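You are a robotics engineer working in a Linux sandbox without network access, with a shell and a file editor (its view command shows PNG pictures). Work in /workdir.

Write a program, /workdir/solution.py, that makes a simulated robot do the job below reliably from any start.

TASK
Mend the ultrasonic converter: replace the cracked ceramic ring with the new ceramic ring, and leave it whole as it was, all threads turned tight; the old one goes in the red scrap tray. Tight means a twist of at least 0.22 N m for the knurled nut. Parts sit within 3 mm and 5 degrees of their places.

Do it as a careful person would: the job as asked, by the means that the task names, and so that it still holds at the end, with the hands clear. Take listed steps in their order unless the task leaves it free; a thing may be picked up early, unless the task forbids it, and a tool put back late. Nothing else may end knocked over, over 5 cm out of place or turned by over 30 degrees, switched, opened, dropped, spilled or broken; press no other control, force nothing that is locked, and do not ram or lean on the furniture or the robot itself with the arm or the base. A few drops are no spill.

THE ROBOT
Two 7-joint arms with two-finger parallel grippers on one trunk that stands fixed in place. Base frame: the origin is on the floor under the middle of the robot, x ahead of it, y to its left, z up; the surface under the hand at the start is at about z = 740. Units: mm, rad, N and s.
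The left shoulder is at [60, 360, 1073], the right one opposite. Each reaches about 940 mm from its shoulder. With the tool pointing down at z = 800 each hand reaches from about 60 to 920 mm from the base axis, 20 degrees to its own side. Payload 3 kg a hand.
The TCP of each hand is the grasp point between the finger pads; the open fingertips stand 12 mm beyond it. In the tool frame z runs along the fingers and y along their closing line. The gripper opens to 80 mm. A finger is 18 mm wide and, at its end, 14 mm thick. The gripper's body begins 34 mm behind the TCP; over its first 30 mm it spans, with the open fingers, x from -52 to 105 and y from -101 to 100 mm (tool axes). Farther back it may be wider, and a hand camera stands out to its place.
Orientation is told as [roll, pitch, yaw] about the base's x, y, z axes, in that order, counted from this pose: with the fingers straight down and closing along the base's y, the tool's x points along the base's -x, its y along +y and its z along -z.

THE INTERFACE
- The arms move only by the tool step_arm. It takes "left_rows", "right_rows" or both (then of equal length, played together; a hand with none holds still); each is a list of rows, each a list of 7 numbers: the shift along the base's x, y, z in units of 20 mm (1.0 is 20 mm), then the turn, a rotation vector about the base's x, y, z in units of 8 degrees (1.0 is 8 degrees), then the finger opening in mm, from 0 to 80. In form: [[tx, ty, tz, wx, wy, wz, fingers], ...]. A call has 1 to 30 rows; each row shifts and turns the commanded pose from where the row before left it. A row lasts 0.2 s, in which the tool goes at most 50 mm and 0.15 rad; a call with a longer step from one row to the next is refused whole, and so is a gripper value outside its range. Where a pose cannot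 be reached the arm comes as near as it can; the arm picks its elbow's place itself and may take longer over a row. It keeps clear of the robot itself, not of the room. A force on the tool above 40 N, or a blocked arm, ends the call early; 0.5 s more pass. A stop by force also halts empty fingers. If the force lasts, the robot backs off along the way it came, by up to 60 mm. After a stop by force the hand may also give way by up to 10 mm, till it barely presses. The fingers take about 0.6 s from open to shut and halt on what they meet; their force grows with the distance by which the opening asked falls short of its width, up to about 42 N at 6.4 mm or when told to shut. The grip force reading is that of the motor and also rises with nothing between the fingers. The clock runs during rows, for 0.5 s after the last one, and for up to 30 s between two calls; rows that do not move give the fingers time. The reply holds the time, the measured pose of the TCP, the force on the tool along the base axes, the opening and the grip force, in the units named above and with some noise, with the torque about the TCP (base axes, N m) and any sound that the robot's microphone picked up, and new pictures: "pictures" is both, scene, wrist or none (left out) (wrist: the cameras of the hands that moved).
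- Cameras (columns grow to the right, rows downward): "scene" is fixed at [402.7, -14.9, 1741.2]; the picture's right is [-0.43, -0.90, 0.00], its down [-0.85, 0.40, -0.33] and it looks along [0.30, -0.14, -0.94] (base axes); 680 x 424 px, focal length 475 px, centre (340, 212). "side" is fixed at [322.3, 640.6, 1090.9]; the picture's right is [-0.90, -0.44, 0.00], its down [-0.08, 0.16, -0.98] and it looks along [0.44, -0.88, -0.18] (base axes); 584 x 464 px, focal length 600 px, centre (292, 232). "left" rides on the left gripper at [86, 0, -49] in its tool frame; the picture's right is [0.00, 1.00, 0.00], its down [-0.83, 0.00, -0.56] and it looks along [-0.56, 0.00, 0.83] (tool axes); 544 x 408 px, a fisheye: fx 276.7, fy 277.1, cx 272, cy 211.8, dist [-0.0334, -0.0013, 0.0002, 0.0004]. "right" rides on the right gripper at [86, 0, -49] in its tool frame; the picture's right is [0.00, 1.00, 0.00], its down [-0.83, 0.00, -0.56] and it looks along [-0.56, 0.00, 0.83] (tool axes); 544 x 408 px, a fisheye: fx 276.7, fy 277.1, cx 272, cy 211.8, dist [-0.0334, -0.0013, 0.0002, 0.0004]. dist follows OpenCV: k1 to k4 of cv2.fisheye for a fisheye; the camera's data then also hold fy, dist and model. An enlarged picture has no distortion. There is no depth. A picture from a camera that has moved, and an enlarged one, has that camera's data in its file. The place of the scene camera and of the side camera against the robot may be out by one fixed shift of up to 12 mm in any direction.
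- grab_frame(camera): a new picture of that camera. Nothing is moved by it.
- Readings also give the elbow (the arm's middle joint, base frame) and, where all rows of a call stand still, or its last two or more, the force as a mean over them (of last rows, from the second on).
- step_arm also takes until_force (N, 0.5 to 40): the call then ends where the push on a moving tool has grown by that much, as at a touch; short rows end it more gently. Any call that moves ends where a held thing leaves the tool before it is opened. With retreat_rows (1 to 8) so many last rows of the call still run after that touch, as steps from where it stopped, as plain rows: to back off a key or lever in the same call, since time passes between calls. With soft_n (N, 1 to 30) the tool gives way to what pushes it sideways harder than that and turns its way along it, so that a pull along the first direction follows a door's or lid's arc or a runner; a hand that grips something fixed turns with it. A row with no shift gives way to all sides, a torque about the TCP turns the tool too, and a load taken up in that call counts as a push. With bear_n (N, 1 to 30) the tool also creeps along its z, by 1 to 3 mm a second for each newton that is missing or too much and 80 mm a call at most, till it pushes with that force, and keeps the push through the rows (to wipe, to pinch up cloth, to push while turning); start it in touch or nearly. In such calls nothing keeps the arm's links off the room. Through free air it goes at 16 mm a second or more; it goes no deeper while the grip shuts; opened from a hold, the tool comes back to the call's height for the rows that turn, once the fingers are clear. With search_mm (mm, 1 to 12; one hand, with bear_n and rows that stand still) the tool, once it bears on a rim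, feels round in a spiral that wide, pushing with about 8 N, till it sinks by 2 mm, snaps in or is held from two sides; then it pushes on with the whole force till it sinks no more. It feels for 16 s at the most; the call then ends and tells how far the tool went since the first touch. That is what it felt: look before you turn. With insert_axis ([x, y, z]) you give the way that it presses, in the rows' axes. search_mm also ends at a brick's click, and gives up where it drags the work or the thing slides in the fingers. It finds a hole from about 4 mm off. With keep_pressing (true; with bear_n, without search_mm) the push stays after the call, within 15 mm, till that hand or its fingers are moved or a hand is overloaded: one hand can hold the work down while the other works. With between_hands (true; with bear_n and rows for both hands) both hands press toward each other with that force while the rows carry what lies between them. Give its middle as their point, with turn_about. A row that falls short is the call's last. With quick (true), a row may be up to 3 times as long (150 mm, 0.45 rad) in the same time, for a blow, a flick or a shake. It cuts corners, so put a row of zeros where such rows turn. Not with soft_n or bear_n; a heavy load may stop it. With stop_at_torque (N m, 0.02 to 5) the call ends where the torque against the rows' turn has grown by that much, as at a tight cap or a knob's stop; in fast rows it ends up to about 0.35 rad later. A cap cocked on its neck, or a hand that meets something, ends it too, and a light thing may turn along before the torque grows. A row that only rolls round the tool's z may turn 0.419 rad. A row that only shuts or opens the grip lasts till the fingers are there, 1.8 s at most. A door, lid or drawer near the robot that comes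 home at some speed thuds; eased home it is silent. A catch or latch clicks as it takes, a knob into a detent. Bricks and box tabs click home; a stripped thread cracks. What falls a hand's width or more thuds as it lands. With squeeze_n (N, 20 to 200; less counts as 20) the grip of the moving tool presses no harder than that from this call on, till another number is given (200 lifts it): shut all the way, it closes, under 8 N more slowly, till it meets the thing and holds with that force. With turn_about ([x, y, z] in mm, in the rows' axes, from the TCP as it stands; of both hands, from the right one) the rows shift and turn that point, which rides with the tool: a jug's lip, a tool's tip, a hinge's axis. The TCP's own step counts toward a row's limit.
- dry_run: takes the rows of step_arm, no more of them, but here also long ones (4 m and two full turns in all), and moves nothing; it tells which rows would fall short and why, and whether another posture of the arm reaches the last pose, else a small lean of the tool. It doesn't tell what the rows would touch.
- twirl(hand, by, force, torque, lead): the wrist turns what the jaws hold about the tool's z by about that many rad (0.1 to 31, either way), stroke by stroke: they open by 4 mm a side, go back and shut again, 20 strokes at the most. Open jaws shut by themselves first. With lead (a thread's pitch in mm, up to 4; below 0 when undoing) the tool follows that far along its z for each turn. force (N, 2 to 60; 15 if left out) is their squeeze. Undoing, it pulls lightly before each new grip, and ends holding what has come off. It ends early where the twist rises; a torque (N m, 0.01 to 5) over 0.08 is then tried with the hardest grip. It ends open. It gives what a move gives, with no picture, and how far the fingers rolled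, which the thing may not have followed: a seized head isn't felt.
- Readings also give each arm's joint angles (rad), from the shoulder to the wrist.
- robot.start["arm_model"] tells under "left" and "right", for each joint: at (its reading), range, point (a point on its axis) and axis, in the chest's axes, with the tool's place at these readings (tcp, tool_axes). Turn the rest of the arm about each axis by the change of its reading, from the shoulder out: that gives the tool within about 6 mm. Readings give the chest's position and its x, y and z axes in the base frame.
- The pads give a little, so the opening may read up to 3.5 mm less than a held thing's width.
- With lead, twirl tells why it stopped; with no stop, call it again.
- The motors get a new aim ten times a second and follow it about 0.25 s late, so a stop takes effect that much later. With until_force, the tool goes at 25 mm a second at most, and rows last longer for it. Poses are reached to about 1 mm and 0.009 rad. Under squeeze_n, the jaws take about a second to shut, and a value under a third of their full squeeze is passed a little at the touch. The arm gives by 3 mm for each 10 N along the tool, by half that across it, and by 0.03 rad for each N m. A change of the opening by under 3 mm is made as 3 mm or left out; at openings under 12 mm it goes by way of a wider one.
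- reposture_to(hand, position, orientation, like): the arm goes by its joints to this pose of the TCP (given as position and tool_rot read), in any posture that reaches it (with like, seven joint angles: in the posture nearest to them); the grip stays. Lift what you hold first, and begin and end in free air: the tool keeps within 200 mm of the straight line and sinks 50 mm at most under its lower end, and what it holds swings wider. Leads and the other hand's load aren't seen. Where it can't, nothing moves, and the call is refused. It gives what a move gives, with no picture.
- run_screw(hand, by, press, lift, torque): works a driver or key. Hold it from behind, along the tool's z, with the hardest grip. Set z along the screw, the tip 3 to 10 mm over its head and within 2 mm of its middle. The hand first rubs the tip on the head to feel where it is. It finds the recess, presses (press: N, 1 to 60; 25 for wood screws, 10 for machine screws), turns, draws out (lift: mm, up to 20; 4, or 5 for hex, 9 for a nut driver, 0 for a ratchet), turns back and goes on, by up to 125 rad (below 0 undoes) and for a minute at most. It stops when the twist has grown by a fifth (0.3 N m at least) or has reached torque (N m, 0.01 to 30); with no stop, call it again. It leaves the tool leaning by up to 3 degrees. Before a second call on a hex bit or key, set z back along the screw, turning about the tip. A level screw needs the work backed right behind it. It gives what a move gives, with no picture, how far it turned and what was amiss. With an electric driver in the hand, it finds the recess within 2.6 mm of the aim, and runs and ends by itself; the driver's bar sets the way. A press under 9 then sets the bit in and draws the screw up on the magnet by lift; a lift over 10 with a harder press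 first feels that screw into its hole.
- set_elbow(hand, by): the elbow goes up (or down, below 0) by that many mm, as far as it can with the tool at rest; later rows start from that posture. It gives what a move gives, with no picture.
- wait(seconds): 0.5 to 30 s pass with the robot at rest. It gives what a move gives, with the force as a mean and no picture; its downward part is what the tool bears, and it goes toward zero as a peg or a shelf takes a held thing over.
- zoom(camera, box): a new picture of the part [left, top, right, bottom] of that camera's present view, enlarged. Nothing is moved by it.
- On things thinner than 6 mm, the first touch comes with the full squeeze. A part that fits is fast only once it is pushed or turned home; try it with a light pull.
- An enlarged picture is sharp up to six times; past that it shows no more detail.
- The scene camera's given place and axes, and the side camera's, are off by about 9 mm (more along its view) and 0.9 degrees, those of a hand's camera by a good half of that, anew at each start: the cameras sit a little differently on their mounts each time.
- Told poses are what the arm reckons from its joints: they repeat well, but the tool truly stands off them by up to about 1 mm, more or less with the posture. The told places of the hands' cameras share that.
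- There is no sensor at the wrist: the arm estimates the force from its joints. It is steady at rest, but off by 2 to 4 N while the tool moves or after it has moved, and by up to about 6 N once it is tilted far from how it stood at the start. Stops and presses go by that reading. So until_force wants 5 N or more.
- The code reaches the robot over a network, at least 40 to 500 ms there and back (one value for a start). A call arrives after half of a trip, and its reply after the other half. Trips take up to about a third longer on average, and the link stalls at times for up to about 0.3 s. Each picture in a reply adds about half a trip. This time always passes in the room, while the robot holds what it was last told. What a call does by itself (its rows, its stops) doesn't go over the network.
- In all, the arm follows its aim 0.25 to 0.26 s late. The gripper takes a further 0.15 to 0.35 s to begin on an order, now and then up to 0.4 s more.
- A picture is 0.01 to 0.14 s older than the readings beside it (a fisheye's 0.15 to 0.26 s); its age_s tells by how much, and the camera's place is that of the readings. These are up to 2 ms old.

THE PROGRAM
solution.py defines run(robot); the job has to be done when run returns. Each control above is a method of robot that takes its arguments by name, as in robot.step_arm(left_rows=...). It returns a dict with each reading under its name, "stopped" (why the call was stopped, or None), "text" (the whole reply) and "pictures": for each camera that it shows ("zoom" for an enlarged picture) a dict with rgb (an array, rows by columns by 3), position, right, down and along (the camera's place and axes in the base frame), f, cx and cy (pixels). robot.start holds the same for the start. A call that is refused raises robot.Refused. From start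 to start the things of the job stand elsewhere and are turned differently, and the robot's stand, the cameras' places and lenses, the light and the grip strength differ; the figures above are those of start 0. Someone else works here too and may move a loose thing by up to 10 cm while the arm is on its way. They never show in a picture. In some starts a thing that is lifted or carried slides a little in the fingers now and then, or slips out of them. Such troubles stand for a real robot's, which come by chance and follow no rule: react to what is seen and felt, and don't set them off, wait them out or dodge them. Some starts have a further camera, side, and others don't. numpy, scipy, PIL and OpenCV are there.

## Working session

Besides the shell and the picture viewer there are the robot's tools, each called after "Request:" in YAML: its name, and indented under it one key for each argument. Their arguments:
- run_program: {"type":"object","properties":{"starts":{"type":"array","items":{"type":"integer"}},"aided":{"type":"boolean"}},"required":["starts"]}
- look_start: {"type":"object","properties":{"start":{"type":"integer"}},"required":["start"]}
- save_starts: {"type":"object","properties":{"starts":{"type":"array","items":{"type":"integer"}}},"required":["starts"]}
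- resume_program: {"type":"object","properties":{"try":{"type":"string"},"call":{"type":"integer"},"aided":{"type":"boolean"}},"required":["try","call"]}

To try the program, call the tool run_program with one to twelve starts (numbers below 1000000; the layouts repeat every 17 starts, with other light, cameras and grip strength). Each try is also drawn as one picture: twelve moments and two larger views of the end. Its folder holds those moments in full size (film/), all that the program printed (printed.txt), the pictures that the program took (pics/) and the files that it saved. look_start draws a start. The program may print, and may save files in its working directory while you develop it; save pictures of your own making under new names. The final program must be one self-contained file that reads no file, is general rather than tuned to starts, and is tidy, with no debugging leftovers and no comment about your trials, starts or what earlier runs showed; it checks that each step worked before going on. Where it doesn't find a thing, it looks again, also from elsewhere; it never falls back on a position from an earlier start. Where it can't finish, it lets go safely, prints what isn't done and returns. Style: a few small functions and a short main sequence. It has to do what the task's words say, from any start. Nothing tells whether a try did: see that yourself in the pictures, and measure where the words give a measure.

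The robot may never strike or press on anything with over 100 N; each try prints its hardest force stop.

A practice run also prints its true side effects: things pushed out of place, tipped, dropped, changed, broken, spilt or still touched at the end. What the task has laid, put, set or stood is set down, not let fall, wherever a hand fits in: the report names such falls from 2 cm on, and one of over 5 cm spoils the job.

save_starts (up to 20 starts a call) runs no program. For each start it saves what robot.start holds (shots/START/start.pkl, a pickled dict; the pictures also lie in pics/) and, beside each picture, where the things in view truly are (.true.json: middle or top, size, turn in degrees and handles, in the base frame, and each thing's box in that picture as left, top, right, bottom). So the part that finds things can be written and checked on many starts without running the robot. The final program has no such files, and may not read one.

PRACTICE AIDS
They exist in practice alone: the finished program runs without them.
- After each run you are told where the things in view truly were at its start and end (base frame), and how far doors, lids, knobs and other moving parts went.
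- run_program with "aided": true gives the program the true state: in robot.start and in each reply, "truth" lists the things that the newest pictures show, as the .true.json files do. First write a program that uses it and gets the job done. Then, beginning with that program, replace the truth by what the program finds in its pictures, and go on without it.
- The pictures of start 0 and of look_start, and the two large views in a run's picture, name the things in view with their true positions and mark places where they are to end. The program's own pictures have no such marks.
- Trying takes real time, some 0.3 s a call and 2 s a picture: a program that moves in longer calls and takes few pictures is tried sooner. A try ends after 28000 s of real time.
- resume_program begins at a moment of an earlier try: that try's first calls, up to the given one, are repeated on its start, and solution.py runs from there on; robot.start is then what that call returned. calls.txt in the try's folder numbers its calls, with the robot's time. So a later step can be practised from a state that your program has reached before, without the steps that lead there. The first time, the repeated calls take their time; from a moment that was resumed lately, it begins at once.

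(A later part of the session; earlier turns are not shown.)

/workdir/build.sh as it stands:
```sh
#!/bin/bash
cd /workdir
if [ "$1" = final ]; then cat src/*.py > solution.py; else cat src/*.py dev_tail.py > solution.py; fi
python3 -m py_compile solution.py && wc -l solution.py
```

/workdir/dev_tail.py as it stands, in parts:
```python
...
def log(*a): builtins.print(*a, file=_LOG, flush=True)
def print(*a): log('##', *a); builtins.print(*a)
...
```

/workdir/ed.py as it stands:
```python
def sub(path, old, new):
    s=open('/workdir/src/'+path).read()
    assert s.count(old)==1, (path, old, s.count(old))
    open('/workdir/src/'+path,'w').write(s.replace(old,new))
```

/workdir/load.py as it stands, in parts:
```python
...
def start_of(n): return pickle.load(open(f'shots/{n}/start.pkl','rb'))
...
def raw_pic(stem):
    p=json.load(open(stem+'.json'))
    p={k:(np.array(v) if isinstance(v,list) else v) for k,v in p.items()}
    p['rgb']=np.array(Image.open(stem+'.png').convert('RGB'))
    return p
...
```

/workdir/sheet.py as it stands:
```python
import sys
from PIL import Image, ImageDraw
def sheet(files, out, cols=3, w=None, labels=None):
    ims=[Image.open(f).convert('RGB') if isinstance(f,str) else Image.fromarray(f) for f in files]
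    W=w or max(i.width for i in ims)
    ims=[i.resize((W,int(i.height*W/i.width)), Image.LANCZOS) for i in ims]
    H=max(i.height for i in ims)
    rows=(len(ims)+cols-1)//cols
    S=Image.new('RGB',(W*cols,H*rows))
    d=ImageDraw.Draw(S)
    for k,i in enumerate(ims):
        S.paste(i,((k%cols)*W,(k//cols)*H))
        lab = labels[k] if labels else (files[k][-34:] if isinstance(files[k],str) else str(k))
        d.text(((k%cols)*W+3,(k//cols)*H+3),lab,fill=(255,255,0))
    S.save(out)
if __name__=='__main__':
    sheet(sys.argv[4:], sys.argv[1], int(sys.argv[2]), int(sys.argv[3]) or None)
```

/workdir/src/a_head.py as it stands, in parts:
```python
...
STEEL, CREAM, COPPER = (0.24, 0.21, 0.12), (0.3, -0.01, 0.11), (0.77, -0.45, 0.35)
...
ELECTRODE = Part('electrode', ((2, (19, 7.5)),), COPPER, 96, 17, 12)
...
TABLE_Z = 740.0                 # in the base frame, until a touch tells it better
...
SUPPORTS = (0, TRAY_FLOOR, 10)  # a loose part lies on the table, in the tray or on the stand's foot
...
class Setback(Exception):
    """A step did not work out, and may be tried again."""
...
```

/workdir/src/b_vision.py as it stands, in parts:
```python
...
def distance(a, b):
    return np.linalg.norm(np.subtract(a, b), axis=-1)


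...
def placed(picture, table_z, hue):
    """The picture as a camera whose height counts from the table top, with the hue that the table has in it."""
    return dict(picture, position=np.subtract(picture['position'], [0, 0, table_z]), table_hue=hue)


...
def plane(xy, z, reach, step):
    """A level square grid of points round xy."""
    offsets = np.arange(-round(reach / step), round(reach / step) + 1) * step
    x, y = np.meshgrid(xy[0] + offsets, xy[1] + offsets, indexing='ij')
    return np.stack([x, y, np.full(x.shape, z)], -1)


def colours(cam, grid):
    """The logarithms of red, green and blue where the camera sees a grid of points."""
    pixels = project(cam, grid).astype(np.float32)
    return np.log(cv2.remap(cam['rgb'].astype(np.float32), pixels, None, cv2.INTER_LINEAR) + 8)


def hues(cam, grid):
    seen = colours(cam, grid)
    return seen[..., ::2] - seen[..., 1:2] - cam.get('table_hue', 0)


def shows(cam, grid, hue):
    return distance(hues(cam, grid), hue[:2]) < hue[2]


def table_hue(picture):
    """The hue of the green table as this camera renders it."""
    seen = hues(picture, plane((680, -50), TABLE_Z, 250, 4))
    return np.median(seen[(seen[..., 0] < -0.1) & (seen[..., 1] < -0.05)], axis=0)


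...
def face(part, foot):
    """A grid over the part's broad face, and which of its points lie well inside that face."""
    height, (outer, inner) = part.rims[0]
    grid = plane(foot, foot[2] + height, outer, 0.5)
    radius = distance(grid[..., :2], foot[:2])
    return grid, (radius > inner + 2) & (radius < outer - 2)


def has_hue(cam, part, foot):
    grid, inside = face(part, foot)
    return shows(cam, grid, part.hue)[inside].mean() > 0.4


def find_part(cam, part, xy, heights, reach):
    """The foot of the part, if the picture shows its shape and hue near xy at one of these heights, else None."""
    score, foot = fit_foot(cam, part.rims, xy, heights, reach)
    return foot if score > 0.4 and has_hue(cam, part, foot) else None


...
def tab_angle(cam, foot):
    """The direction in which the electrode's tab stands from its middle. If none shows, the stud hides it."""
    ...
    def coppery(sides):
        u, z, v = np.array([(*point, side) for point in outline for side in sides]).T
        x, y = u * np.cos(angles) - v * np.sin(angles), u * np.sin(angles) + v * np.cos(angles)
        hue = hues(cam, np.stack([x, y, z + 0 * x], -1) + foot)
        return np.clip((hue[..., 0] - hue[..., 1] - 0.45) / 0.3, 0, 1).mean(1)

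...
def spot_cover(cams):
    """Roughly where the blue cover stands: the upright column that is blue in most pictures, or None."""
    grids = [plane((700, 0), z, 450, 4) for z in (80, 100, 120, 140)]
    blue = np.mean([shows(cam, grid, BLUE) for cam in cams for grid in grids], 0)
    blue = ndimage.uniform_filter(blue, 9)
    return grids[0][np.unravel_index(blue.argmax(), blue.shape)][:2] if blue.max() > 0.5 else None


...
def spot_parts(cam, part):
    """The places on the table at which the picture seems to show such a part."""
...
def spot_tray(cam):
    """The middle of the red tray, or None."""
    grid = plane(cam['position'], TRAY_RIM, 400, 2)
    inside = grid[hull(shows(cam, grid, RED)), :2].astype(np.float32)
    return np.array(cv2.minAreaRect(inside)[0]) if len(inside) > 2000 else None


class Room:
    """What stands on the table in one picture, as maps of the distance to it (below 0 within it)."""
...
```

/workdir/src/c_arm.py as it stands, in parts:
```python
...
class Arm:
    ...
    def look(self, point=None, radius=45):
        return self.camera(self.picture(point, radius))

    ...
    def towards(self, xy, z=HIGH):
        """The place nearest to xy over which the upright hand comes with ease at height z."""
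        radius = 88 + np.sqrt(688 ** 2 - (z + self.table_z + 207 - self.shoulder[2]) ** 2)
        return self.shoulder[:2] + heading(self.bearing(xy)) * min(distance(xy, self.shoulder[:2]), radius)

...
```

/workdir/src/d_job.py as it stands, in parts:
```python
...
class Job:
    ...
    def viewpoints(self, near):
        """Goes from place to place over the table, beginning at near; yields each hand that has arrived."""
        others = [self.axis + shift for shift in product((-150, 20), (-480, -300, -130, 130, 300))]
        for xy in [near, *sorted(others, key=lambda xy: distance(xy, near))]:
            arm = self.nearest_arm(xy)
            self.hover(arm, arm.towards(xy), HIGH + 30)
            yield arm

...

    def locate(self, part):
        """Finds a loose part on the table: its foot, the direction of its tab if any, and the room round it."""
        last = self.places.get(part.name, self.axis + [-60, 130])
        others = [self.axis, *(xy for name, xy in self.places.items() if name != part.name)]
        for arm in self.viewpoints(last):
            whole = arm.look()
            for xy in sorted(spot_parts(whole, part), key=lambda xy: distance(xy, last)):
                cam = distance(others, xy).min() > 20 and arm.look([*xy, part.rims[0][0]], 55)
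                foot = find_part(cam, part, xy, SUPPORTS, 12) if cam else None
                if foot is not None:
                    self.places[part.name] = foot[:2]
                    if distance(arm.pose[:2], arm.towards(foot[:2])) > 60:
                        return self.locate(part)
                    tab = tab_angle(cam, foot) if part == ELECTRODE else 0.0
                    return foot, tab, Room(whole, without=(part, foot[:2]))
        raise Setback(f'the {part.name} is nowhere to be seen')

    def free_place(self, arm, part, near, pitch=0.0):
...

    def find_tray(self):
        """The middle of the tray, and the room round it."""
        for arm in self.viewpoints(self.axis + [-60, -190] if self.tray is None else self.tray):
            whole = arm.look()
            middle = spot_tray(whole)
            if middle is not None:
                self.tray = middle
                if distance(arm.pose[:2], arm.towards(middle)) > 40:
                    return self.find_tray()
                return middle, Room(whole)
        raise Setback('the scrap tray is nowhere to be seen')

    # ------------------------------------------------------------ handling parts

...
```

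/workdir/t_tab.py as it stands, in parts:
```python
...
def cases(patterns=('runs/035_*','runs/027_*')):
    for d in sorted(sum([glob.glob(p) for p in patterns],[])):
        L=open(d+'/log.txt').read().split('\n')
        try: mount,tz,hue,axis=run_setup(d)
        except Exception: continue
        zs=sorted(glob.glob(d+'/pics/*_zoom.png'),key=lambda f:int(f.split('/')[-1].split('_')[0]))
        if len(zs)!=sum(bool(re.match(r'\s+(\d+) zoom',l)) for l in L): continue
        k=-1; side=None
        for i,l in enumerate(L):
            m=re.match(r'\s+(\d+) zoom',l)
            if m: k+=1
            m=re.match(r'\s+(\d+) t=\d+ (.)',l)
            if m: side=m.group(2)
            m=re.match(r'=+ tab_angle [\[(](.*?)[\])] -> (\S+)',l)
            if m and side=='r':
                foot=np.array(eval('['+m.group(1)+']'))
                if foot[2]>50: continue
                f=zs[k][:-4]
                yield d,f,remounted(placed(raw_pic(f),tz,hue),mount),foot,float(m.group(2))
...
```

View /workdir/v/a.png

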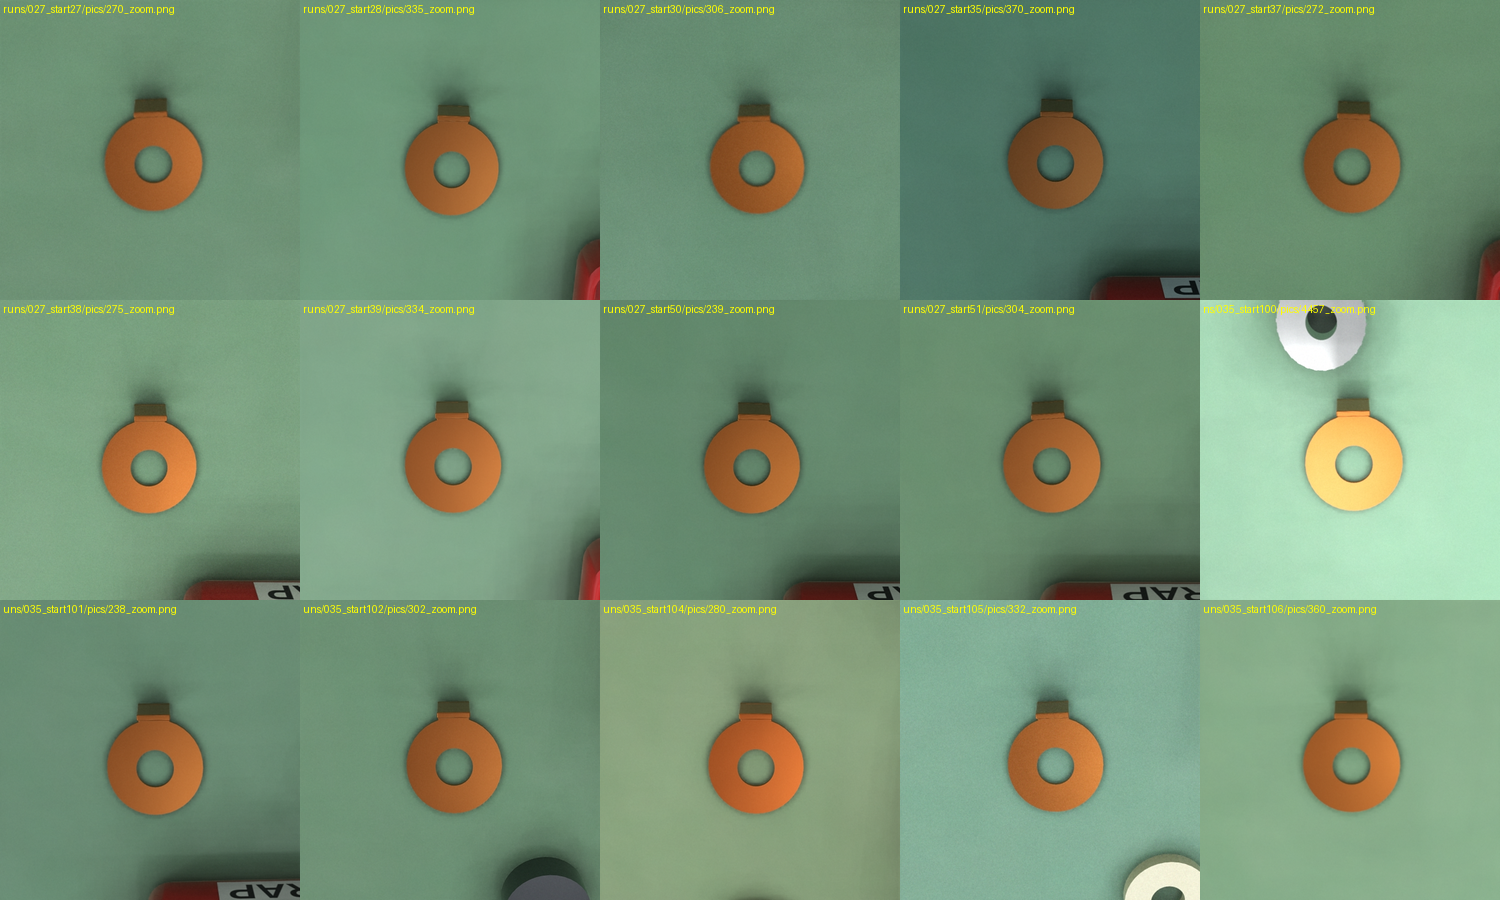

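```bash
cd /workdir && cat > t_tab2.py <<'EOF'
exec(open('t_tab.py').read().split("if __name__")[0])
def tab2(cam, foot, least):
    angles = np.radians(np.arange(0, 360, 0.25))[:, None]
    outline = [(u, 2) for u in np.arange(20, 24.5, 0.5)] + [(24.5, z) for z in np.arange(1, 17)]
    def coppery(sides):
        u, z, v = np.array([(*point, side) for point in outline for side in sides]).T
        x, y = u * np.cos(angles) - v * np.sin(angles), u * np.sin(angles) + v * np.cos(angles)
        hue = hues(cam, np.stack([x, y, z + 0 * x], -1) + foot)
        return np.clip((hue[..., 0] - hue[..., 1] - least) / 0.3, 0, 1).mean(1)
    match = coppery(np.arange(-5.75, 6, 0.5)) + coppery([-5.7, -5.1, 5.1, 5.7]) - coppery([-6.9, -6.3, 6.3, 6.9])
    match = ndimage.gaussian_filter1d(match, 3, mode='wrap')
    return round(angles[match.argmax(), 0],2), round(match.max(),2)
for d,f,cam,foot,old in cases():
    print(f[5:],np.round(cam['position']-foot),old, *['%.2f/%.2f '%tab2(cam,foot,t) for t in (0.45,0.3,0.2,0.1)])
EOF
python3 t_tab2.py
```

```text
027_start27/pics/270_zoom [-93.   1. 276.] -0.01 3.20/0.24  3.19/0.91  3.18/1.35  3.18/1.53 
027_start27/pics/333_zoom [-95.   3. 276.] -0.03 3.19/0.28  3.19/0.97  3.19/1.39  3.19/1.54 
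027_start27/pics/338_zoom [-72.   6. 115.] 3.19 3.19/1.62  3.18/1.67  3.18/1.69  3.18/1.68 
027_start28/pics/272_zoom [-80.   0. 261.] -0.0 3.10/0.22  3.10/0.71  3.11/1.21  3.11/1.67 
027_start28/pics/335_zoom [-78.  -0. 261.] 0.0 3.10/0.22  3.11/0.65  3.11/1.15  3.11/1.62 
027_start28/pics/340_zoom [-54.  -0.  95.] 3.1 3.10/1.14  3.11/1.62  3.11/1.67  3.11/1.71 
027_start29/pics/243_zoom [-79.  -0. 260.] 0.0 3.19/0.23  3.18/0.74  3.18/1.24  3.17/1.67 
027_start30/pics/243_zoom [-86.   6. 270.] -0.07 3.16/0.26  3.15/0.94  3.15/1.43  3.15/1.69 
027_start30/pics/306_zoom [-85.   7. 271.] -0.08 3.16/0.28  3.15/0.95  3.15/1.44  3.15/1.69 
027_start30/pics/313_zoom [-69.  12.  87.] 3.15 3.15/1.50  3.15/1.55  3.15/1.57  3.14/1.56 
027_start30/pics/331_zoom [-85.   7. 270.] -0.08 3.14/0.27  3.12/0.93  3.12/1.42  3.12/1.69 
027_start30/pics/336_zoom [-61.  11. 104.] 3.12 3.12/1.52  3.12/1.62  3.12/1.66  3.12/1.67 
027_start35/pics/269_zoom [-94.   3. 278.] -0.03 3.11/0.32  3.11/1.08  3.11/1.57  3.11/1.72 
027_start35/pics/370_zoom [-94.   2. 279.] -0.02 3.11/0.31  3.11/1.08  3.11/1.57  3.11/1.73 
027_start35/pics/375_zoom [-69.   2. 112.] 3.11 3.12/1.64  3.12/1.68  3.12/1.70  3.12/1.72 
027_start36/pics/276_zoom [-79.  15. 263.] 5.93 5.93/0.97  5.93/0.98  5.93/0.98  5.93/0.96 
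027_start36/pics/372_zoom [-87.   1. 264.] 5.95 5.96/0.99  5.96/1.00  5.96/1.00  5.96/0.97 
027_start36/pics/378_zoom [-59.  20. 106.] 5.92 5.92/1.07  5.92/1.06  5.92/1.06  5.92/1.06 
027_start37/pics/272_zoom [-88.   1. 271.] -0.01 3.11/0.24  3.11/0.93  3.11/1.45  3.11/1.71 
027_start37/pics/345_zoom [-86.   0. 271.] -0.01 3.11/0.21  3.11/0.88  3.11/1.39  3.11/1.71 
027_start37/pics/350_zoom [-63.   2. 104.] 3.11 3.11/1.68  3.11/1.75  3.11/1.76  3.11/1.75 
027_start37/pics/363_zoom [-85.   0. 271.] -0.0 3.13/0.24  3.13/0.87  3.13/1.37  3.13/1.71 
027_start37/pics/368_zoom [-63.   1. 105.] 3.13 3.13/1.64  3.13/1.74  3.13/1.75  3.13/1.76 
027_start38/pics/275_zoom [-85.  -5. 265.] 0.06 3.14/0.25  3.15/0.93  3.15/1.41  3.15/1.67 
027_start38/pics/338_zoom [-84.  -3. 266.] 0.04 3.14/0.20  3.14/0.87  3.15/1.38  3.15/1.69 
027_start38/pics/343_zoom [-61.  -7.  99.] 3.14 3.14/1.56  3.14/1.66  3.15/1.69  3.15/1.71 
027_start39/pics/271_zoom [-85.   1. 261.] -0.01 3.15/0.21  3.15/0.90  3.15/1.42  3.15/1.73 
027_start39/pics/334_zoom [-84.   1. 261.] -0.02 3.15/0.18  3.15/0.83  3.15/1.35  3.15/1.70 
027_start39/pics/339_zoom [-60.   3.  94.] 3.15 3.15/1.63  3.15/1.70  3.15/1.72  3.15/1.73 
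027_start40/pics/292_zoom [-89.   0. 273.] -0.0 3.12/0.30  3.12/1.04  3.12/1.53  3.12/1.74 
027_start40/pics/356_zoom [-88.  -1. 274.] 0.01 3.12/0.25  3.12/0.95  3.12/1.45  3.12/1.73 
027_start40/pics/362_zoom [-64.  -2. 106.] 3.12 3.12/1.64  3.12/1.73  3.12/1.75  3.12/1.74 
027_start50/pics/239_zoom [-88.  -4. 274.] 0.05 3.10/0.27  3.11/1.01  3.12/1.51  3.12/1.74 
027_start50/pics/302_zoom [-87.  -4. 273.] 0.04 3.10/0.26  3.11/0.95  3.11/1.44  3.12/1.73 
027_start50/pics/307_zoom [-62.  -6. 107.] 3.12 3.11/1.58  3.12/1.68  3.12/1.70  3.12/1.70 
027_start51/pics/241_zoom [-93.  -3. 276.] 0.03 3.22/0.35  3.22/1.11  3.21/1.61  3.21/1.75 
027_start51/pics/304_zoom [-91.  -2. 275.] 0.02 3.23/0.31  3.22/1.06  3.22/1.56  3.22/1.73 
027_start51/pics/309_zoom [-68.  -2. 108.] 3.21 3.21/1.62  3.21/1.68  3.21/1.71  3.21/1.73 
035_start100/pics/665_zoom [-90.  -2. 275.] 0.02 3.11/0.26  3.12/0.98  3.12/1.48  3.12/1.70 
035_start100/pics/4433_zoom [-90.  -3. 275.] 0.03 3.11/0.29  3.12/1.03  3.12/1.55  3.12/1.73 
035_start100/pics/4440_zoom [-75.  -4.  91.] 3.12 3.12/1.59  3.12/1.61  3.12/1.61  3.12/1.60 
035_start100/pics/4457_zoom [-90.  -2. 276.] 0.02 3.16/0.24  3.16/0.97  3.16/1.50  3.16/1.73 
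035_start100/pics/4464_zoom [-75.  -5.  93.] 3.16 3.16/1.58  3.16/1.62  3.16/1.63  3.16/1.62 
035_start100/pics/4482_zoom [-90.  -2. 274.] 0.02 3.14/0.29  3.14/1.03  3.14/1.54  3.14/1.73 
035_start100/pics/4486_zoom [-90.  -2. 274.] 0.02 3.13/0.29  3.14/1.02  3.14/1.53  3.14/1.73 
035_start100/pics/4491_zoom [-65.  -4. 108.] 3.13 3.13/1.59  3.14/1.66  3.14/1.69  3.14/1.72 
035_start101/pics/238_zoom [-86.   4. 271.] -0.05 3.14/0.24  3.14/0.93  3.13/1.43  3.13/1.72 
035_start101/pics/301_zoom [-85.   4. 271.] -0.04 3.14/0.25  3.13/0.92  3.13/1.42  3.13/1.73 
035_start101/pics/306_zoom [-60.   6. 103.] 3.14 3.14/1.51  3.14/1.67  3.13/1.71  3.13/1.73 
035_start102/pics/239_zoom [-82.  -2. 267.] 0.02 3.15/0.23  3.15/0.83  3.15/1.34  3.15/1.73 
035_start102/pics/302_zoom [-81.  -1. 268.] 0.01 3.15/0.23  3.15/0.79  3.15/1.30  3.15/1.71 
035_start102/pics/308_zoom [-57.  -1. 100.] 3.15 3.15/1.43  3.15/1.69  3.15/1.73  3.15/1.74 
035_start103/pics/304_zoom [-85.   6. 272.] -0.07 3.14/0.21  3.13/0.88  3.13/1.40  3.13/1.71 
035_start103/pics/366_zoom [-86.   5. 273.] -0.06 3.14/0.23  3.13/0.90  3.13/1.41  3.13/1.72 
035_start103/pics/371_zoom [-63.   8. 106.] 3.14 3.14/1.57  3.13/1.68  3.13/1.70  3.13/1.71 
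035_start104/pics/280_zoom [-80.   2. 263.] -0.03 3.15/0.22  3.14/0.80  3.14/1.31  3.14/1.71 
035_start104/pics/342_zoom [-81.   2. 262.] -0.03 3.15/0.21  3.15/0.84  3.15/1.36  3.15/1.72 
035_start104/pics/347_zoom [-58.   3.  95.] 3.15 3.15/1.60  3.14/1.71  3.14/1.73  3.14/1.74 
035_start105/pics/270_zoom [-85.   1. 262.] -0.01 3.18/0.24  3.18/0.92  3.18/1.40  3.18/1.65 
035_start105/pics/332_zoom [-85.   3. 262.] -0.04 3.19/0.22  3.18/0.90  3.18/1.40  3.18/1.68 
035_start105/pics/337_zoom [-61.   4.  95.] 3.19 3.18/1.53  3.18/1.59  3.18/1.62  3.18/1.65 
035_start106/pics/272_zoom [-94.   4. 270.] -0.04 3.23/0.41  3.22/1.17  3.22/1.62  3.21/1.71 
035_start106/pics/335_zoom [-92.   2. 270.] -0.02 3.22/0.35  3.22/1.09  3.21/1.58  3.21/1.71 
035_start106/pics/343_zoom [-79.   3.  72.] 3.22 3.22/1.50  3.21/1.50  3.21/1.50  3.21/1.48 
035_start106/pics/360_zoom [-90.   1. 266.] -0.01 3.13/0.29  3.14/0.97  3.14/1.42  3.14/1.57 
035_start106/pics/366_zoom [-69.   3. 104.] 3.14 3.14/1.63  3.14/1.68  3.14/1.71  3.14/1.71 
035_start107/pics/270_zoom [-81.  -0. 268.] 0.0 3.09/0.20  3.10/0.77  3.10/1.26  3.10/1.66 
035_start107/pics/332_zoom [-80.  -2. 267.] 0.03 3.09/0.21  3.10/0.71  3.10/1.20  3.11/1.62 
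035_start107/pics/338_zoom [-56.  -4. 101.] 3.09 3.09/1.24  3.10/1.62  3.10/1.68  3.10/1.71 
035_start108/pics/278_zoom [-90.   2. 272.] -0.02 3.13/0.37  3.13/1.13  3.13/1.62  3.13/1.75 
035_start108/pics/343_zoom [-91.   0. 272.] -0.0 3.13/0.34  3.13/1.12  3.13/1.62  3.13/1.76 
035_start108/pics/348_zoom [-66.   1. 104.] 3.13 3.13/1.68  3.13/1.73  3.13/1.74  3.13/1.73 
035_start109/pics/287_zoom [-82.   4. 272.] -0.05 3.11/0.24  3.10/0.83  3.10/1.34  3.10/1.72 
035_start109/pics/350_zoom [-81.   3. 271.] -0.04 3.10/0.23  3.10/0.78  3.10/1.29  3.10/1.71 
035_start109/pics/355_zoom [-57.   6. 104.] 3.11 3.11/1.34  3.10/1.71  3.10/1.73  3.10/1.74 
035_start110/pics/271_zoom [-86.  -2. 272.] 0.02 3.12/0.26  3.12/0.96  3.12/1.46  3.12/1.70 
035_start110/pics/334_zoom [-86.  -2. 272.] 0.02 3.11/0.23  3.12/0.94  3.12/1.45  3.12/1.71 
035_start110/pics/339_zoom [-62.  -2. 104.] 3.12 3.12/1.66  3.13/1.73  3.13/1.75  3.13/1.75 
035_start111/pics/288_zoom [-80.   2. 270.] -0.03 3.10/0.22  3.10/0.72  3.10/1.21  3.10/1.66 
035_start111/pics/351_zoom [-80.   1. 270.] -0.02 3.10/0.21  3.10/0.71  3.10/1.21  3.10/1.66 
035_start111/pics/357_zoom [-55.   2. 102.] 3.1 3.11/1.13  3.11/1.67  3.11/1.71  3.11/1.73 
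```

```bash
cd /workdir && sed -i 's/if foot\[2\]>50: continue/if (foot[2]>50)!=(len(sys.argv)>1): continue/' t_tab.py && python3 t_tab2.py stud
```

```text
027_start27/pics/141_zoom [-94.   2. 154.] 3.13 3.13/1.55  3.13/1.52  3.13/1.46  3.13/1.41 
027_start27/pics/245_zoom [-93.   2. 154.] 3.14 3.14/1.36  3.14/1.37  3.14/1.33  3.14/1.27 
027_start27/pics/355_zoom [-94.   3. 153.] 3.13 3.13/1.62  3.13/1.67  3.13/1.58  3.13/1.43 
027_start28/pics/143_zoom [-78.   0. 135.] 3.14 3.14/1.54  3.14/1.60  3.14/1.57  3.14/1.52 
027_start28/pics/247_zoom [-78.  -0. 135.] 3.08 3.08/1.50  3.08/1.56  3.08/1.52  3.08/1.45 
027_start28/pics/356_zoom [-79.   0. 136.] 3.12 3.12/1.69  3.12/1.74  3.12/1.67  3.12/1.53 
027_start29/pics/113_zoom [-78.   0. 134.] 3.12 3.13/1.64  3.13/1.63  3.13/1.56  3.13/1.47 
027_start29/pics/219_zoom [-78.  -0. 134.] 3.16 3.15/1.43  3.15/1.44  3.15/1.40  3.15/1.36 
027_start30/pics/112_zoom [-86.   6. 144.] 3.13 3.13/1.51  3.13/1.52  3.13/1.47  3.13/1.38 
027_start30/pics/218_zoom [-85.   5. 144.] 3.17 3.17/1.43  3.17/1.45  3.17/1.42  3.17/1.39 
027_start30/pics/352_zoom [-85.   6. 144.] 3.14 3.14/1.56  3.14/1.64  3.14/1.58  3.13/1.44 
027_start35/pics/141_zoom [-93.   3. 153.] 3.14 3.14/1.57  3.14/1.52  3.15/1.46  3.15/1.42 
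027_start35/pics/245_zoom [-94.   3. 153.] 3.05 3.05/1.58  3.05/1.56  3.05/1.50  3.05/1.42 
027_start35/pics/392_zoom [-94.   1. 154.] 3.14 3.14/1.64  3.14/1.68  3.14/1.61  3.14/1.47 
027_start36/pics/144_zoom [-87.   1. 148.] 3.14 3.14/1.64  3.14/1.61  3.14/1.52  3.14/1.44 
027_start36/pics/252_zoom [-87.   1. 148.] 3.15 3.15/1.52  3.15/1.51  3.15/1.46  3.15/1.41 
027_start36/pics/395_zoom [-85.   1. 147.] 3.18 3.18/1.66  3.18/1.71  3.18/1.72  3.18/1.70 
027_start37/pics/143_zoom [-87.   1. 145.] 3.14 3.14/1.63  3.14/1.57  3.14/1.49  3.14/1.40 
027_start37/pics/247_zoom [-87.   2. 145.] 3.13 3.13/1.46  3.13/1.48  3.13/1.44  3.13/1.39 
027_start37/pics/385_zoom [-87.   0. 147.] 3.13 3.13/1.66  3.13/1.71  3.13/1.68  3.13/1.58 
027_start38/pics/146_zoom [-84.  -6. 139.] 3.13 3.14/1.60  3.14/1.62  3.14/1.55  3.14/1.45 
027_start38/pics/250_zoom [-84.  -6. 140.] 3.19 3.19/1.53  3.19/1.51  3.19/1.45  3.19/1.37 
027_start38/pics/360_zoom [-85.  -6. 139.] 3.15 3.15/1.62  3.15/1.65  3.15/1.58  3.15/1.46 
027_start39/pics/142_zoom [-83.   0. 135.] 3.14 3.14/1.62  3.14/1.58  3.14/1.51  3.14/1.43 
027_start39/pics/246_zoom [-83.  -1. 135.] 3.17 3.17/1.51  3.17/1.49  3.17/1.44  3.17/1.40 
027_start39/pics/355_zoom [-85.   0. 136.] 3.13 3.13/1.70  3.13/1.69  3.13/1.59  3.13/1.43 
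027_start40/pics/164_zoom [-89.   1. 148.] 3.14 3.14/1.57  3.14/1.53  3.15/1.49  3.15/1.42 
027_start40/pics/268_zoom [-89.   0. 147.] 3.12 3.12/1.52  3.12/1.45  3.12/1.37  3.12/1.30 
027_start40/pics/378_zoom [-88.  -1. 147.] 3.15 3.15/1.62  3.15/1.65  3.15/1.54  3.15/1.41 
027_start50/pics/109_zoom [-86.  -4. 147.] 3.14 3.13/1.64  3.13/1.62  3.14/1.54  3.14/1.45 
027_start50/pics/215_zoom [-87.  -3. 147.] 3.08 3.08/1.59  3.08/1.60  3.08/1.53  3.08/1.42 
027_start50/pics/324_zoom [-88.  -5. 147.] 3.12 3.12/1.67  3.12/1.71  3.12/1.63  3.12/1.51 
027_start51/pics/111_zoom [-91.  -2. 149.] 3.13 3.13/1.64  3.14/1.59  3.14/1.52  3.14/1.43 
027_start51/pics/217_zoom [-91.  -2. 150.] 3.12 3.12/1.45  3.13/1.44  3.13/1.39  3.13/1.31 
027_start51/pics/326_zoom [-92.  -3. 149.] 3.13 3.13/1.65  3.13/1.69  3.13/1.65  3.13/1.55 
035_start100/pics/503_zoom [-89.  -2. 149.] 3.15 3.15/1.63  3.15/1.60  3.15/1.51  3.15/1.41 
035_start100/pics/641_zoom [-89.  -2. 149.] 3.07 3.07/1.48  3.07/1.53  3.07/1.45  3.07/1.34 
035_start100/pics/4508_zoom [-90.  -3. 149.] 3.12 3.13/1.59  3.13/1.66  3.13/1.62  3.13/1.53 
035_start101/pics/108_zoom [-85.   4. 145.] 3.15 3.15/1.61  3.15/1.58  3.15/1.50  3.15/1.43 
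035_start101/pics/214_zoom [-85.   3. 144.] 3.15 3.15/1.57  3.15/1.54  3.15/1.49  3.15/1.45 
035_start101/pics/323_zoom [-85.   3. 145.] 3.15 3.15/1.64  3.15/1.71  3.15/1.65  3.15/1.54 
035_start102/pics/109_zoom [-81.  -1. 142.] 3.13 3.12/1.64  3.12/1.64  3.13/1.57  3.13/1.49 
035_start102/pics/215_zoom [-82.  -1. 141.] 3.09 3.08/1.57  3.08/1.60  3.08/1.56  3.08/1.50 
035_start102/pics/324_zoom [-81.  -2. 141.] 3.13 3.13/1.70  3.13/1.74  3.13/1.69  3.13/1.59 
035_start103/pics/141_zoom [-85.   5. 147.] 3.14 3.14/1.65  3.14/1.60  3.14/1.54  3.14/1.46 
035_start103/pics/279_zoom [-86.   4. 146.] 3.22 3.22/1.55  3.22/1.51  3.22/1.45  3.22/1.40 
035_start103/pics/388_zoom [-87.   4. 147.] 3.14 3.14/1.70  3.14/1.72  3.14/1.66  3.14/1.55 
035_start104/pics/141_zoom [-82.   3. 136.] 3.15 3.15/1.64  3.15/1.58  3.15/1.50  3.15/1.42 
035_start104/pics/245_zoom [-82.   2. 136.] 3.1 3.10/1.57  3.10/1.55  3.10/1.49  3.10/1.44 
035_start104/pics/364_zoom [-82.  -0. 136.] 3.14 3.14/1.70  3.14/1.72  3.14/1.65  3.14/1.51 
035_start105/pics/141_zoom [-85.   2. 136.] 3.13 3.13/1.55  3.13/1.53  3.13/1.46  3.13/1.40 
035_start105/pics/245_zoom [-84.   2. 137.] 3.17 3.17/1.53  3.17/1.51  3.17/1.44  3.17/1.39 
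035_start105/pics/354_zoom [-86.   3. 137.] 3.12 3.11/1.67  3.11/1.71  3.11/1.63  3.11/1.50 
035_start106/pics/144_zoom [-91.   1. 144.] 3.15 3.15/1.62  3.15/1.57  3.15/1.47  3.15/1.37 
035_start106/pics/248_zoom [-92.   1. 144.] 3.14 3.14/1.47  3.15/1.42  3.15/1.33  3.15/1.26 
035_start106/pics/382_zoom [-92.   1. 145.] 3.14 3.14/1.63  3.14/1.67  3.14/1.58  3.14/1.44 
035_start107/pics/141_zoom [-80.  -1. 142.] 3.13 3.13/1.58  3.13/1.64  3.14/1.59  3.14/1.52 
035_start107/pics/245_zoom [-80.  -1. 142.] 3.13 3.13/1.43  3.13/1.49  3.13/1.44  3.13/1.37 
035_start107/pics/354_zoom [-81.  -3. 143.] 3.14 3.14/1.67  3.14/1.74  3.14/1.69  3.14/1.58 
035_start108/pics/149_zoom [-90.   1. 146.] 3.12 3.12/1.61  3.12/1.55  3.12/1.49  3.12/1.40 
035_start108/pics/253_zoom [-91.   0. 146.] 3.12 3.12/1.53  3.12/1.49  3.12/1.44  3.12/1.36 
035_start108/pics/365_zoom [-89.   2. 145.] 3.12 3.12/1.62  3.12/1.65  3.12/1.60  3.12/1.54 
035_start109/pics/142_zoom [-81.   5. 145.] 3.14 3.14/1.65  3.14/1.60  3.14/1.53  3.14/1.45 
035_start109/pics/263_zoom [-81.   4. 146.] 3.1 3.10/1.45  3.10/1.47  3.10/1.45  3.10/1.42 
035_start109/pics/372_zoom [-82.   3. 146.] 3.14 3.14/1.73  3.14/1.75  3.14/1.69  3.14/1.57 
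035_start110/pics/142_zoom [-85.  -1. 145.] 3.15 3.15/1.62  3.15/1.60  3.15/1.54  3.15/1.45 
035_start110/pics/246_zoom [-85.  -1. 145.] 3.18 3.18/1.52  3.17/1.49  3.17/1.43  3.17/1.37 
035_start110/pics/356_zoom [-86.  -2. 145.] 3.17 3.17/1.66  3.17/1.70  3.17/1.64  3.17/1.52 
035_start111/pics/159_zoom [-80.   2. 144.] 3.15 3.15/1.63  3.15/1.64  3.15/1.58  3.15/1.49 
035_start111/pics/264_zoom [-79.   1. 144.] 3.15 3.15/1.42  3.15/1.45  3.15/1.42  3.15/1.37 
035_start111/pics/373_zoom [-80.   1. 143.] 3.14 3.14/1.72  3.14/1.75  3.14/1.67  3.14/1.51 
```

```bash
cd /workdir && cat > /tmp/e1.py <<'EOF'
from ed import sub
sub('b_vision.py', """        return np.clip((hue[..., 0] - hue[..., 1] - 0.45) / 0.3, 0, 1).mean(1)""",
"""        return np.clip((hue[..., 0] - hue[..., 1] - 0.25) / 0.3, 0, 1).mean(1)""")
sub('b_vision.py', """def has_hue(cam, part, foot):
    grid, inside = face(part, foot)
    return shows(cam, grid, part.hue)[inside].mean() > 0.4
""", """def has_hue(cam, part, foot):
    \"\"\"Whether the part's face shows its hue. A bright camera washes cream out to white.\"\"\"
    grid, inside = face(part, foot)
    washed_out = (colours(cam, grid)[..., :2] > np.log(255)).all(-1) & (part.hue == CREAM)
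    return (shows(cam, grid, part.hue) | washed_out)[inside].mean() > 0.4
""")
sub('d_job.py', """    def locate(self, part):
        \"\"\"Finds a loose part on the table: its foot, the direction of its tab if any, and the room round it.\"\"\"
        last = self.places.get(part.name, self.axis + [-60, 130])
        others = [self.axis, *(xy for name, xy in self.places.items() if name != part.name)]
        for arm in self.viewpoints(last):
            whole = arm.look()
            for xy in sorted(spot_parts(whole, part), key=lambda xy: distance(xy, last)):
                cam = distance(others, xy).min() > 20 and arm.look([*xy, part.rims[0][0]], 55)
                foot = find_part(cam, part, xy, SUPPORTS, 12) if cam else None
                if foot is not None:
                    self.places[part.name] = foot[:2]
                    if distance(arm.pose[:2], arm.towards(foot[:2])) > 60:
                        return self.locate(part)
                    tab = tab_angle(cam, foot) if part == ELECTRODE else 0.0
                    return foot, tab, Room(whole, without=(part, foot[:2]))
        raise Setback(f'the {part.name} is nowhere to be seen')
""", """    def search(self, name, near, sight):
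        \"\"\"Looks round, beginning at near, until sight(arm) tells a place and more; from afar, it looks again closer.\"\"\"
        for arm in self.viewpoints(near):
            seen = sight(arm)
            if seen and distance(arm.pose[:2], arm.towards(seen[0][:2])) > 50:
                seen = sight(next(self.viewpoints(seen[0][:2]))) or seen
            if seen:
                return seen
        raise Setback(f'the {name} is nowhere to be seen')

    def locate(self, part):
        \"\"\"Finds a loose part on the table: its foot, the direction of its tab if any, and the room round it.\"\"\"
        last = self.places.get(part.name, self.axis + [-60, 130])
        others = [self.axis, *(xy for name, xy in self.places.items() if name != part.name)]

        def sight(arm):
            whole = arm.look()
            for xy in sorted(spot_parts(whole, part), key=lambda xy: distance(xy, last)):
                cam = distance(others, xy).min() > 20 and arm.look([*xy, part.rims[0][0]], 55)
                foot = find_part(cam, part, xy, SUPPORTS, 12) if cam else None
                if foot is not None:
                    self.places[part.name] = foot[:2]
                    return foot, tab_angle(cam, foot) if part == ELECTRODE else 0.0, Room(whole, without=(part, foot[:2]))
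            return None

        return self.search(part.name, last, sight)

    def find_tray(self):
        \"\"\"The middle of the tray, and the room round it.\"\"\"
        def sight(arm):
            whole = arm.look()
            middle = spot_tray(whole)
            return None if middle is None else (middle, Room(whole))

        self.tray, room = self.search('scrap tray', self.axis + [-60, -190] if self.tray is None else self.tray, sight)
        return self.tray, room
""")
sub('d_job.py', """    def find_tray(self):
        \"\"\"The middle of the tray, and the room round it.\"\"\"
        for arm in self.viewpoints(self.axis + [-60, -190] if self.tray is None else self.tray):
            whole = arm.look()
            middle = spot_tray(whole)
            if middle is not None:
                self.tray = middle
                if distance(arm.pose[:2], arm.towards(middle)) > 40:
                    return self.find_tray()
                return middle, Room(whole)
        raise Setback('the scrap tray is nowhere to be seen')

""", "")
EOF
PYTHONPATH=. python3 /tmp/e1.py && ./build.sh && python3 -c "import solution" && ls shots | tr '\n' ' '
```

```text
1017 solution.py
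0 1 10 11 12 13 14 15 16 2 3 4 5 6 7 8 9 
```

Request:
save_starts:
  starts: [500,501,502,503,504,505,506,507,508,509,510,511,512,513,514,515,516,517,518,519]

```text
shots/500: start.pkl, pics/000_scene.true.json, pics/000_right.true.json, pics/000_left.true.json, pics/000_side.true.json
shots/501: start.pkl, pics/000_scene.true.json, pics/000_right.true.json, pics/000_left.true.json, pics/000_side.true.json
shots/502: start.pkl, pics/000_scene.true.json, pics/000_right.true.json, pics/000_left.true.json, pics/000_side.true.json
shots/503: start.pkl, pics/000_scene.true.json, pics/000_right.true.json, pics/000_left.true.json, pics/000_side.true.json
shots/504: start.pkl, pics/000_scene.true.json, pics/000_right.true.json, pics/000_left.true.json, pics/000_side.true.json
shots/505: start.pkl, pics/000_scene.true.json, pics/000_right.true.json, pics/000_left.true.json, pics/000_side.true.json
shots/506: start.pkl, pics/000_scene.true.json, pics/000_right.true.json, pics/000_left.true.json, pics/000_side.true.json
shots/507: start.pkl, pics/000_scene.true.json, pics/000_right.true.json, pics/000_left.true.json, pics/000_side.true.json
shots/508: start.pkl, pics/000_scene.true.json, pics/000_right.true.json, pics/000_left.true.json, pics/000_side.true.json
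shots/509: start.pkl, pics/000_scene.true.json, pics/000_right.true.json, pics/000_left.true.json, pics/000_side.true.json
shots/510: start.pkl, pics/000_scene.true.json, pics/000_right.true.json, pics/000_left.true.json, pics/000_side.true.json
shots/511: start.pkl, pics/000_scene.true.json, pics/000_right.true.json, pics/000_left.true.json, pics/000_side.true.json
shots/512: start.pkl, pics/000_scene.true.json, pics/000_right.true.json, pics/000_left.true.json, pics/000_side.true.json
shots/513: start.pkl, pics/000_scene.true.json, pics/000_right.true.json, pics/000_left.true.json, pics/000_side.true.json
shots/514: start.pkl, pics/000_scene.true.json, pics/000_right.true.json, pics/000_left.true.json, pics/000_side.true.json
shots/515: start.pkl, pics/000_scene.true.json, pics/000_right.true.json, pics/000_left.true.json, pics/000_side.true.json
shots/516: start.pkl, pics/000_scene.true.json, pics/000_right.true.json, pics/000_left.true.json, pics/000_side.true.json
shots/517: start.pkl, pics/000_scene.true.json, pics/000_right.true.json, pics/000_left.true.json, pics/000_side.true.json
shots/518: start.pkl, pics/000_scene.true.json, pics/000_right.true.json, pics/000_left.true.json, pics/000_side.true.json
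shots/519: start.pkl, pics/000_scene.true.json, pics/000_right.true.json, pics/000_left.true.json, pics/000_side.true.json
```

Request:
save_starts:
  starts: [520,521,522,523,524,525,526,527,528,529,530,531,532,533,534,535,536,537,538,539]

```text
shots/520: start.pkl, pics/000_scene.true.json, pics/000_right.true.json, pics/000_left.true.json, pics/000_side.true.json
shots/521: start.pkl, pics/000_scene.true.json, pics/000_right.true.json, pics/000_left.true.json, pics/000_side.true.json
shots/522: start.pkl, pics/000_scene.true.json, pics/000_right.true.json, pics/000_left.true.json, pics/000_side.true.json
shots/523: start.pkl, pics/000_scene.true.json, pics/000_right.true.json, pics/000_left.true.json, pics/000_side.true.json
shots/524: start.pkl, pics/000_scene.true.json, pics/000_right.true.json, pics/000_left.true.json, pics/000_side.true.json
shots/525: start.pkl, pics/000_scene.true.json, pics/000_right.true.json, pics/000_left.true.json, pics/000_side.true.json
shots/526: start.pkl, pics/000_scene.true.json, pics/000_right.true.json, pics/000_left.true.json, pics/000_side.true.json
shots/527: start.pkl, pics/000_scene.true.json, pics/000_right.true.json, pics/000_left.true.json, pics/000_side.true.json
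shots/528: start.pkl, pics/000_scene.true.json, pics/000_right.true.json, pics/000_left.true.json, pics/000_side.true.json
shots/529: start.pkl, pics/000_scene.true.json, pics/000_right.true.json, pics/000_left.true.json, pics/000_side.true.json
shots/530: start.pkl, pics/000_scene.true.json, pics/000_right.true.json, pics/000_left.true.json, pics/000_side.true.json
shots/531: start.pkl, pics/000_scene.true.json, pics/000_right.true.json, pics/000_left.true.json, pics/000_side.true.json
shots/532: start.pkl, pics/000_scene.true.json, pics/000_right.true.json, pics/000_left.true.json, pics/000_side.true.json
shots/533: start.pkl, pics/000_scene.true.json, pics/000_right.true.json, pics/000_left.true.json, pics/000_side.true.json
shots/534: start.pkl, pics/000_scene.true.json, pics/000_right.true.json, pics/000_left.true.json, pics/000_side.true.json
shots/535: start.pkl, pics/000_scene.true.json, pics/000_right.true.json, pics/000_left.true.json, pics/000_side.true.json
shots/536: start.pkl, pics/000_scene.true.json, pics/000_right.true.json, pics/000_left.true.json, pics/000_side.true.json
shots/537: start.pkl, pics/000_scene.true.json, pics/000_right.true.json, pics/000_left.true.json, pics/000_side.true.json
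shots/538: start.pkl, pics/000_scene.true.json, pics/000_right.true.json, pics/000_left.true.json, pics/000_side.true.json
shots/539: start.pkl, pics/000_scene.true.json, pics/000_right.true.json, pics/000_left.true.json, pics/000_side.true.json
```

Request:
save_starts:
  starts: [540,541,542,543,544,545,546,547,548,549,550,551,552,553,554,555,556,557,558,559]

```text
shots/540: start.pkl, pics/000_scene.true.json, pics/000_right.true.json, pics/000_left.true.json, pics/000_side.true.json
shots/541: start.pkl, pics/000_scene.true.json, pics/000_right.true.json, pics/000_left.true.json, pics/000_side.true.json
shots/542: start.pkl, pics/000_scene.true.json, pics/000_right.true.json, pics/000_left.true.json, pics/000_side.true.json
shots/543: start.pkl, pics/000_scene.true.json, pics/000_right.true.json, pics/000_left.true.json, pics/000_side.true.json
shots/544: start.pkl, pics/000_scene.true.json, pics/000_right.true.json, pics/000_left.true.json, pics/000_side.true.json
shots/545: start.pkl, pics/000_scene.true.json, pics/000_right.true.json, pics/000_left.true.json, pics/000_side.true.json
shots/546: start.pkl, pics/000_scene.true.json, pics/000_right.true.json, pics/000_left.true.json, pics/000_side.true.json
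shots/547: start.pkl, pics/000_scene.true.json, pics/000_right.true.json, pics/000_left.true.json, pics/000_side.true.json
shots/548: start.pkl, pics/000_scene.true.json, pics/000_right.true.json, pics/000_left.true.json, pics/000_side.true.json
shots/549: start.pkl, pics/000_scene.true.json, pics/000_right.true.json, pics/000_left.true.json, pics/000_side.true.json
shots/550: start.pkl, pics/000_scene.true.json, pics/000_right.true.json, pics/000_left.true.json, pics/000_side.true.json
shots/551: start.pkl, pics/000_scene.true.json, pics/000_right.true.json, pics/000_left.true.json, pics/000_side.true.json
shots/552: start.pkl, pics/000_scene.true.json, pics/000_right.true.json, pics/000_left.true.json, pics/000_side.true.json
shots/553: start.pkl, pics/000_scene.true.json, pics/000_right.true.json, pics/000_left.true.json, pics/000_side.true.json
shots/554: start.pkl, pics/000_scene.true.json, pics/000_right.true.json, pics/000_left.true.json, pics/000_side.true.json
shots/555: start.pkl, pics/000_scene.true.json, pics/000_right.true.json, pics/000_left.true.json, pics/000_side.true.json
shots/556: start.pkl, pics/000_scene.true.json, pics/000_right.true.json, pics/000_left.true.json, pics/000_side.true.json
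shots/557: start.pkl, pics/000_scene.true.json, pics/000_right.true.json, pics/000_left.true.json, pics/000_side.true.json
shots/558: start.pkl, pics/000_scene.true.json, pics/000_right.true.json, pics/000_left.true.json, pics/000_side.true.json
shots/559: start.pkl, pics/000_scene.true.json, pics/000_right.true.json, pics/000_left.true.json, pics/000_side.true.json
```

```bash
cd /workdir && cat > t_exp.py <<'EOF'
exec(open('load.py').read())
rows=[]
def stats(pic):
    g=plane((680,-50),TABLE_Z,250,4); h=hues(pic,g); m=(h[...,0]<-0.1)&(h[...,1]<-0.05)
    c=np.exp(colours(pic,g))[m]-8
    return m.mean(), np.median(c,0), np.percentile(c[:,1],98), table_hue(pic)
for n in [*range(17),*range(500,560)]:
    s=start_of(n)
    cams=[placed(p,TABLE_Z,table_hue(p)) for p in s['pictures'].values()]
    xy=spot_cover(cams)
    tr=[t for t in json.load(open(f'shots/{n}/pics/000_scene.true.json')) if 'cover' in t.get('name','')] if os.path.exists(f'shots/{n}/pics/000_scene.true.json') else []
    txt=''
    for side in ('right','left'):
        fr,med,hi,th=stats(s['pictures'][side]); txt+=' | %s %.2f %s %3.0f %s'%(side[0],fr,med.round().astype(int),hi,th.round(2))
        rows.append((med[1],n,side,fr,*th))
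    print(n,len(cams),None if xy is None else xy.round(),tr[0]['centre'][:2] if tr else '',txt)
rows.sort()
print(rows[:5]); print(rows[-8:])
for n in range(100,112):
    p=raw_pic(f'runs/035_start{n}/pics/000_right'); print(n,stats(p))
EOF
python3 t_exp.py
```

```text
Traceback (most recent call last):
  File "/workdir/t_exp.py", line 11, in <module>
    tr=[t for t in json.load(open(f'shots/{n}/pics/000_scene.true.json')) if 'cover' in t.get('name','')] if os.path.exists(f'shots/{n}/pics/000_scene.true.json') else []
                                                                                        ^^^^^
AttributeError: 'str' object has no attribute 'get'
```

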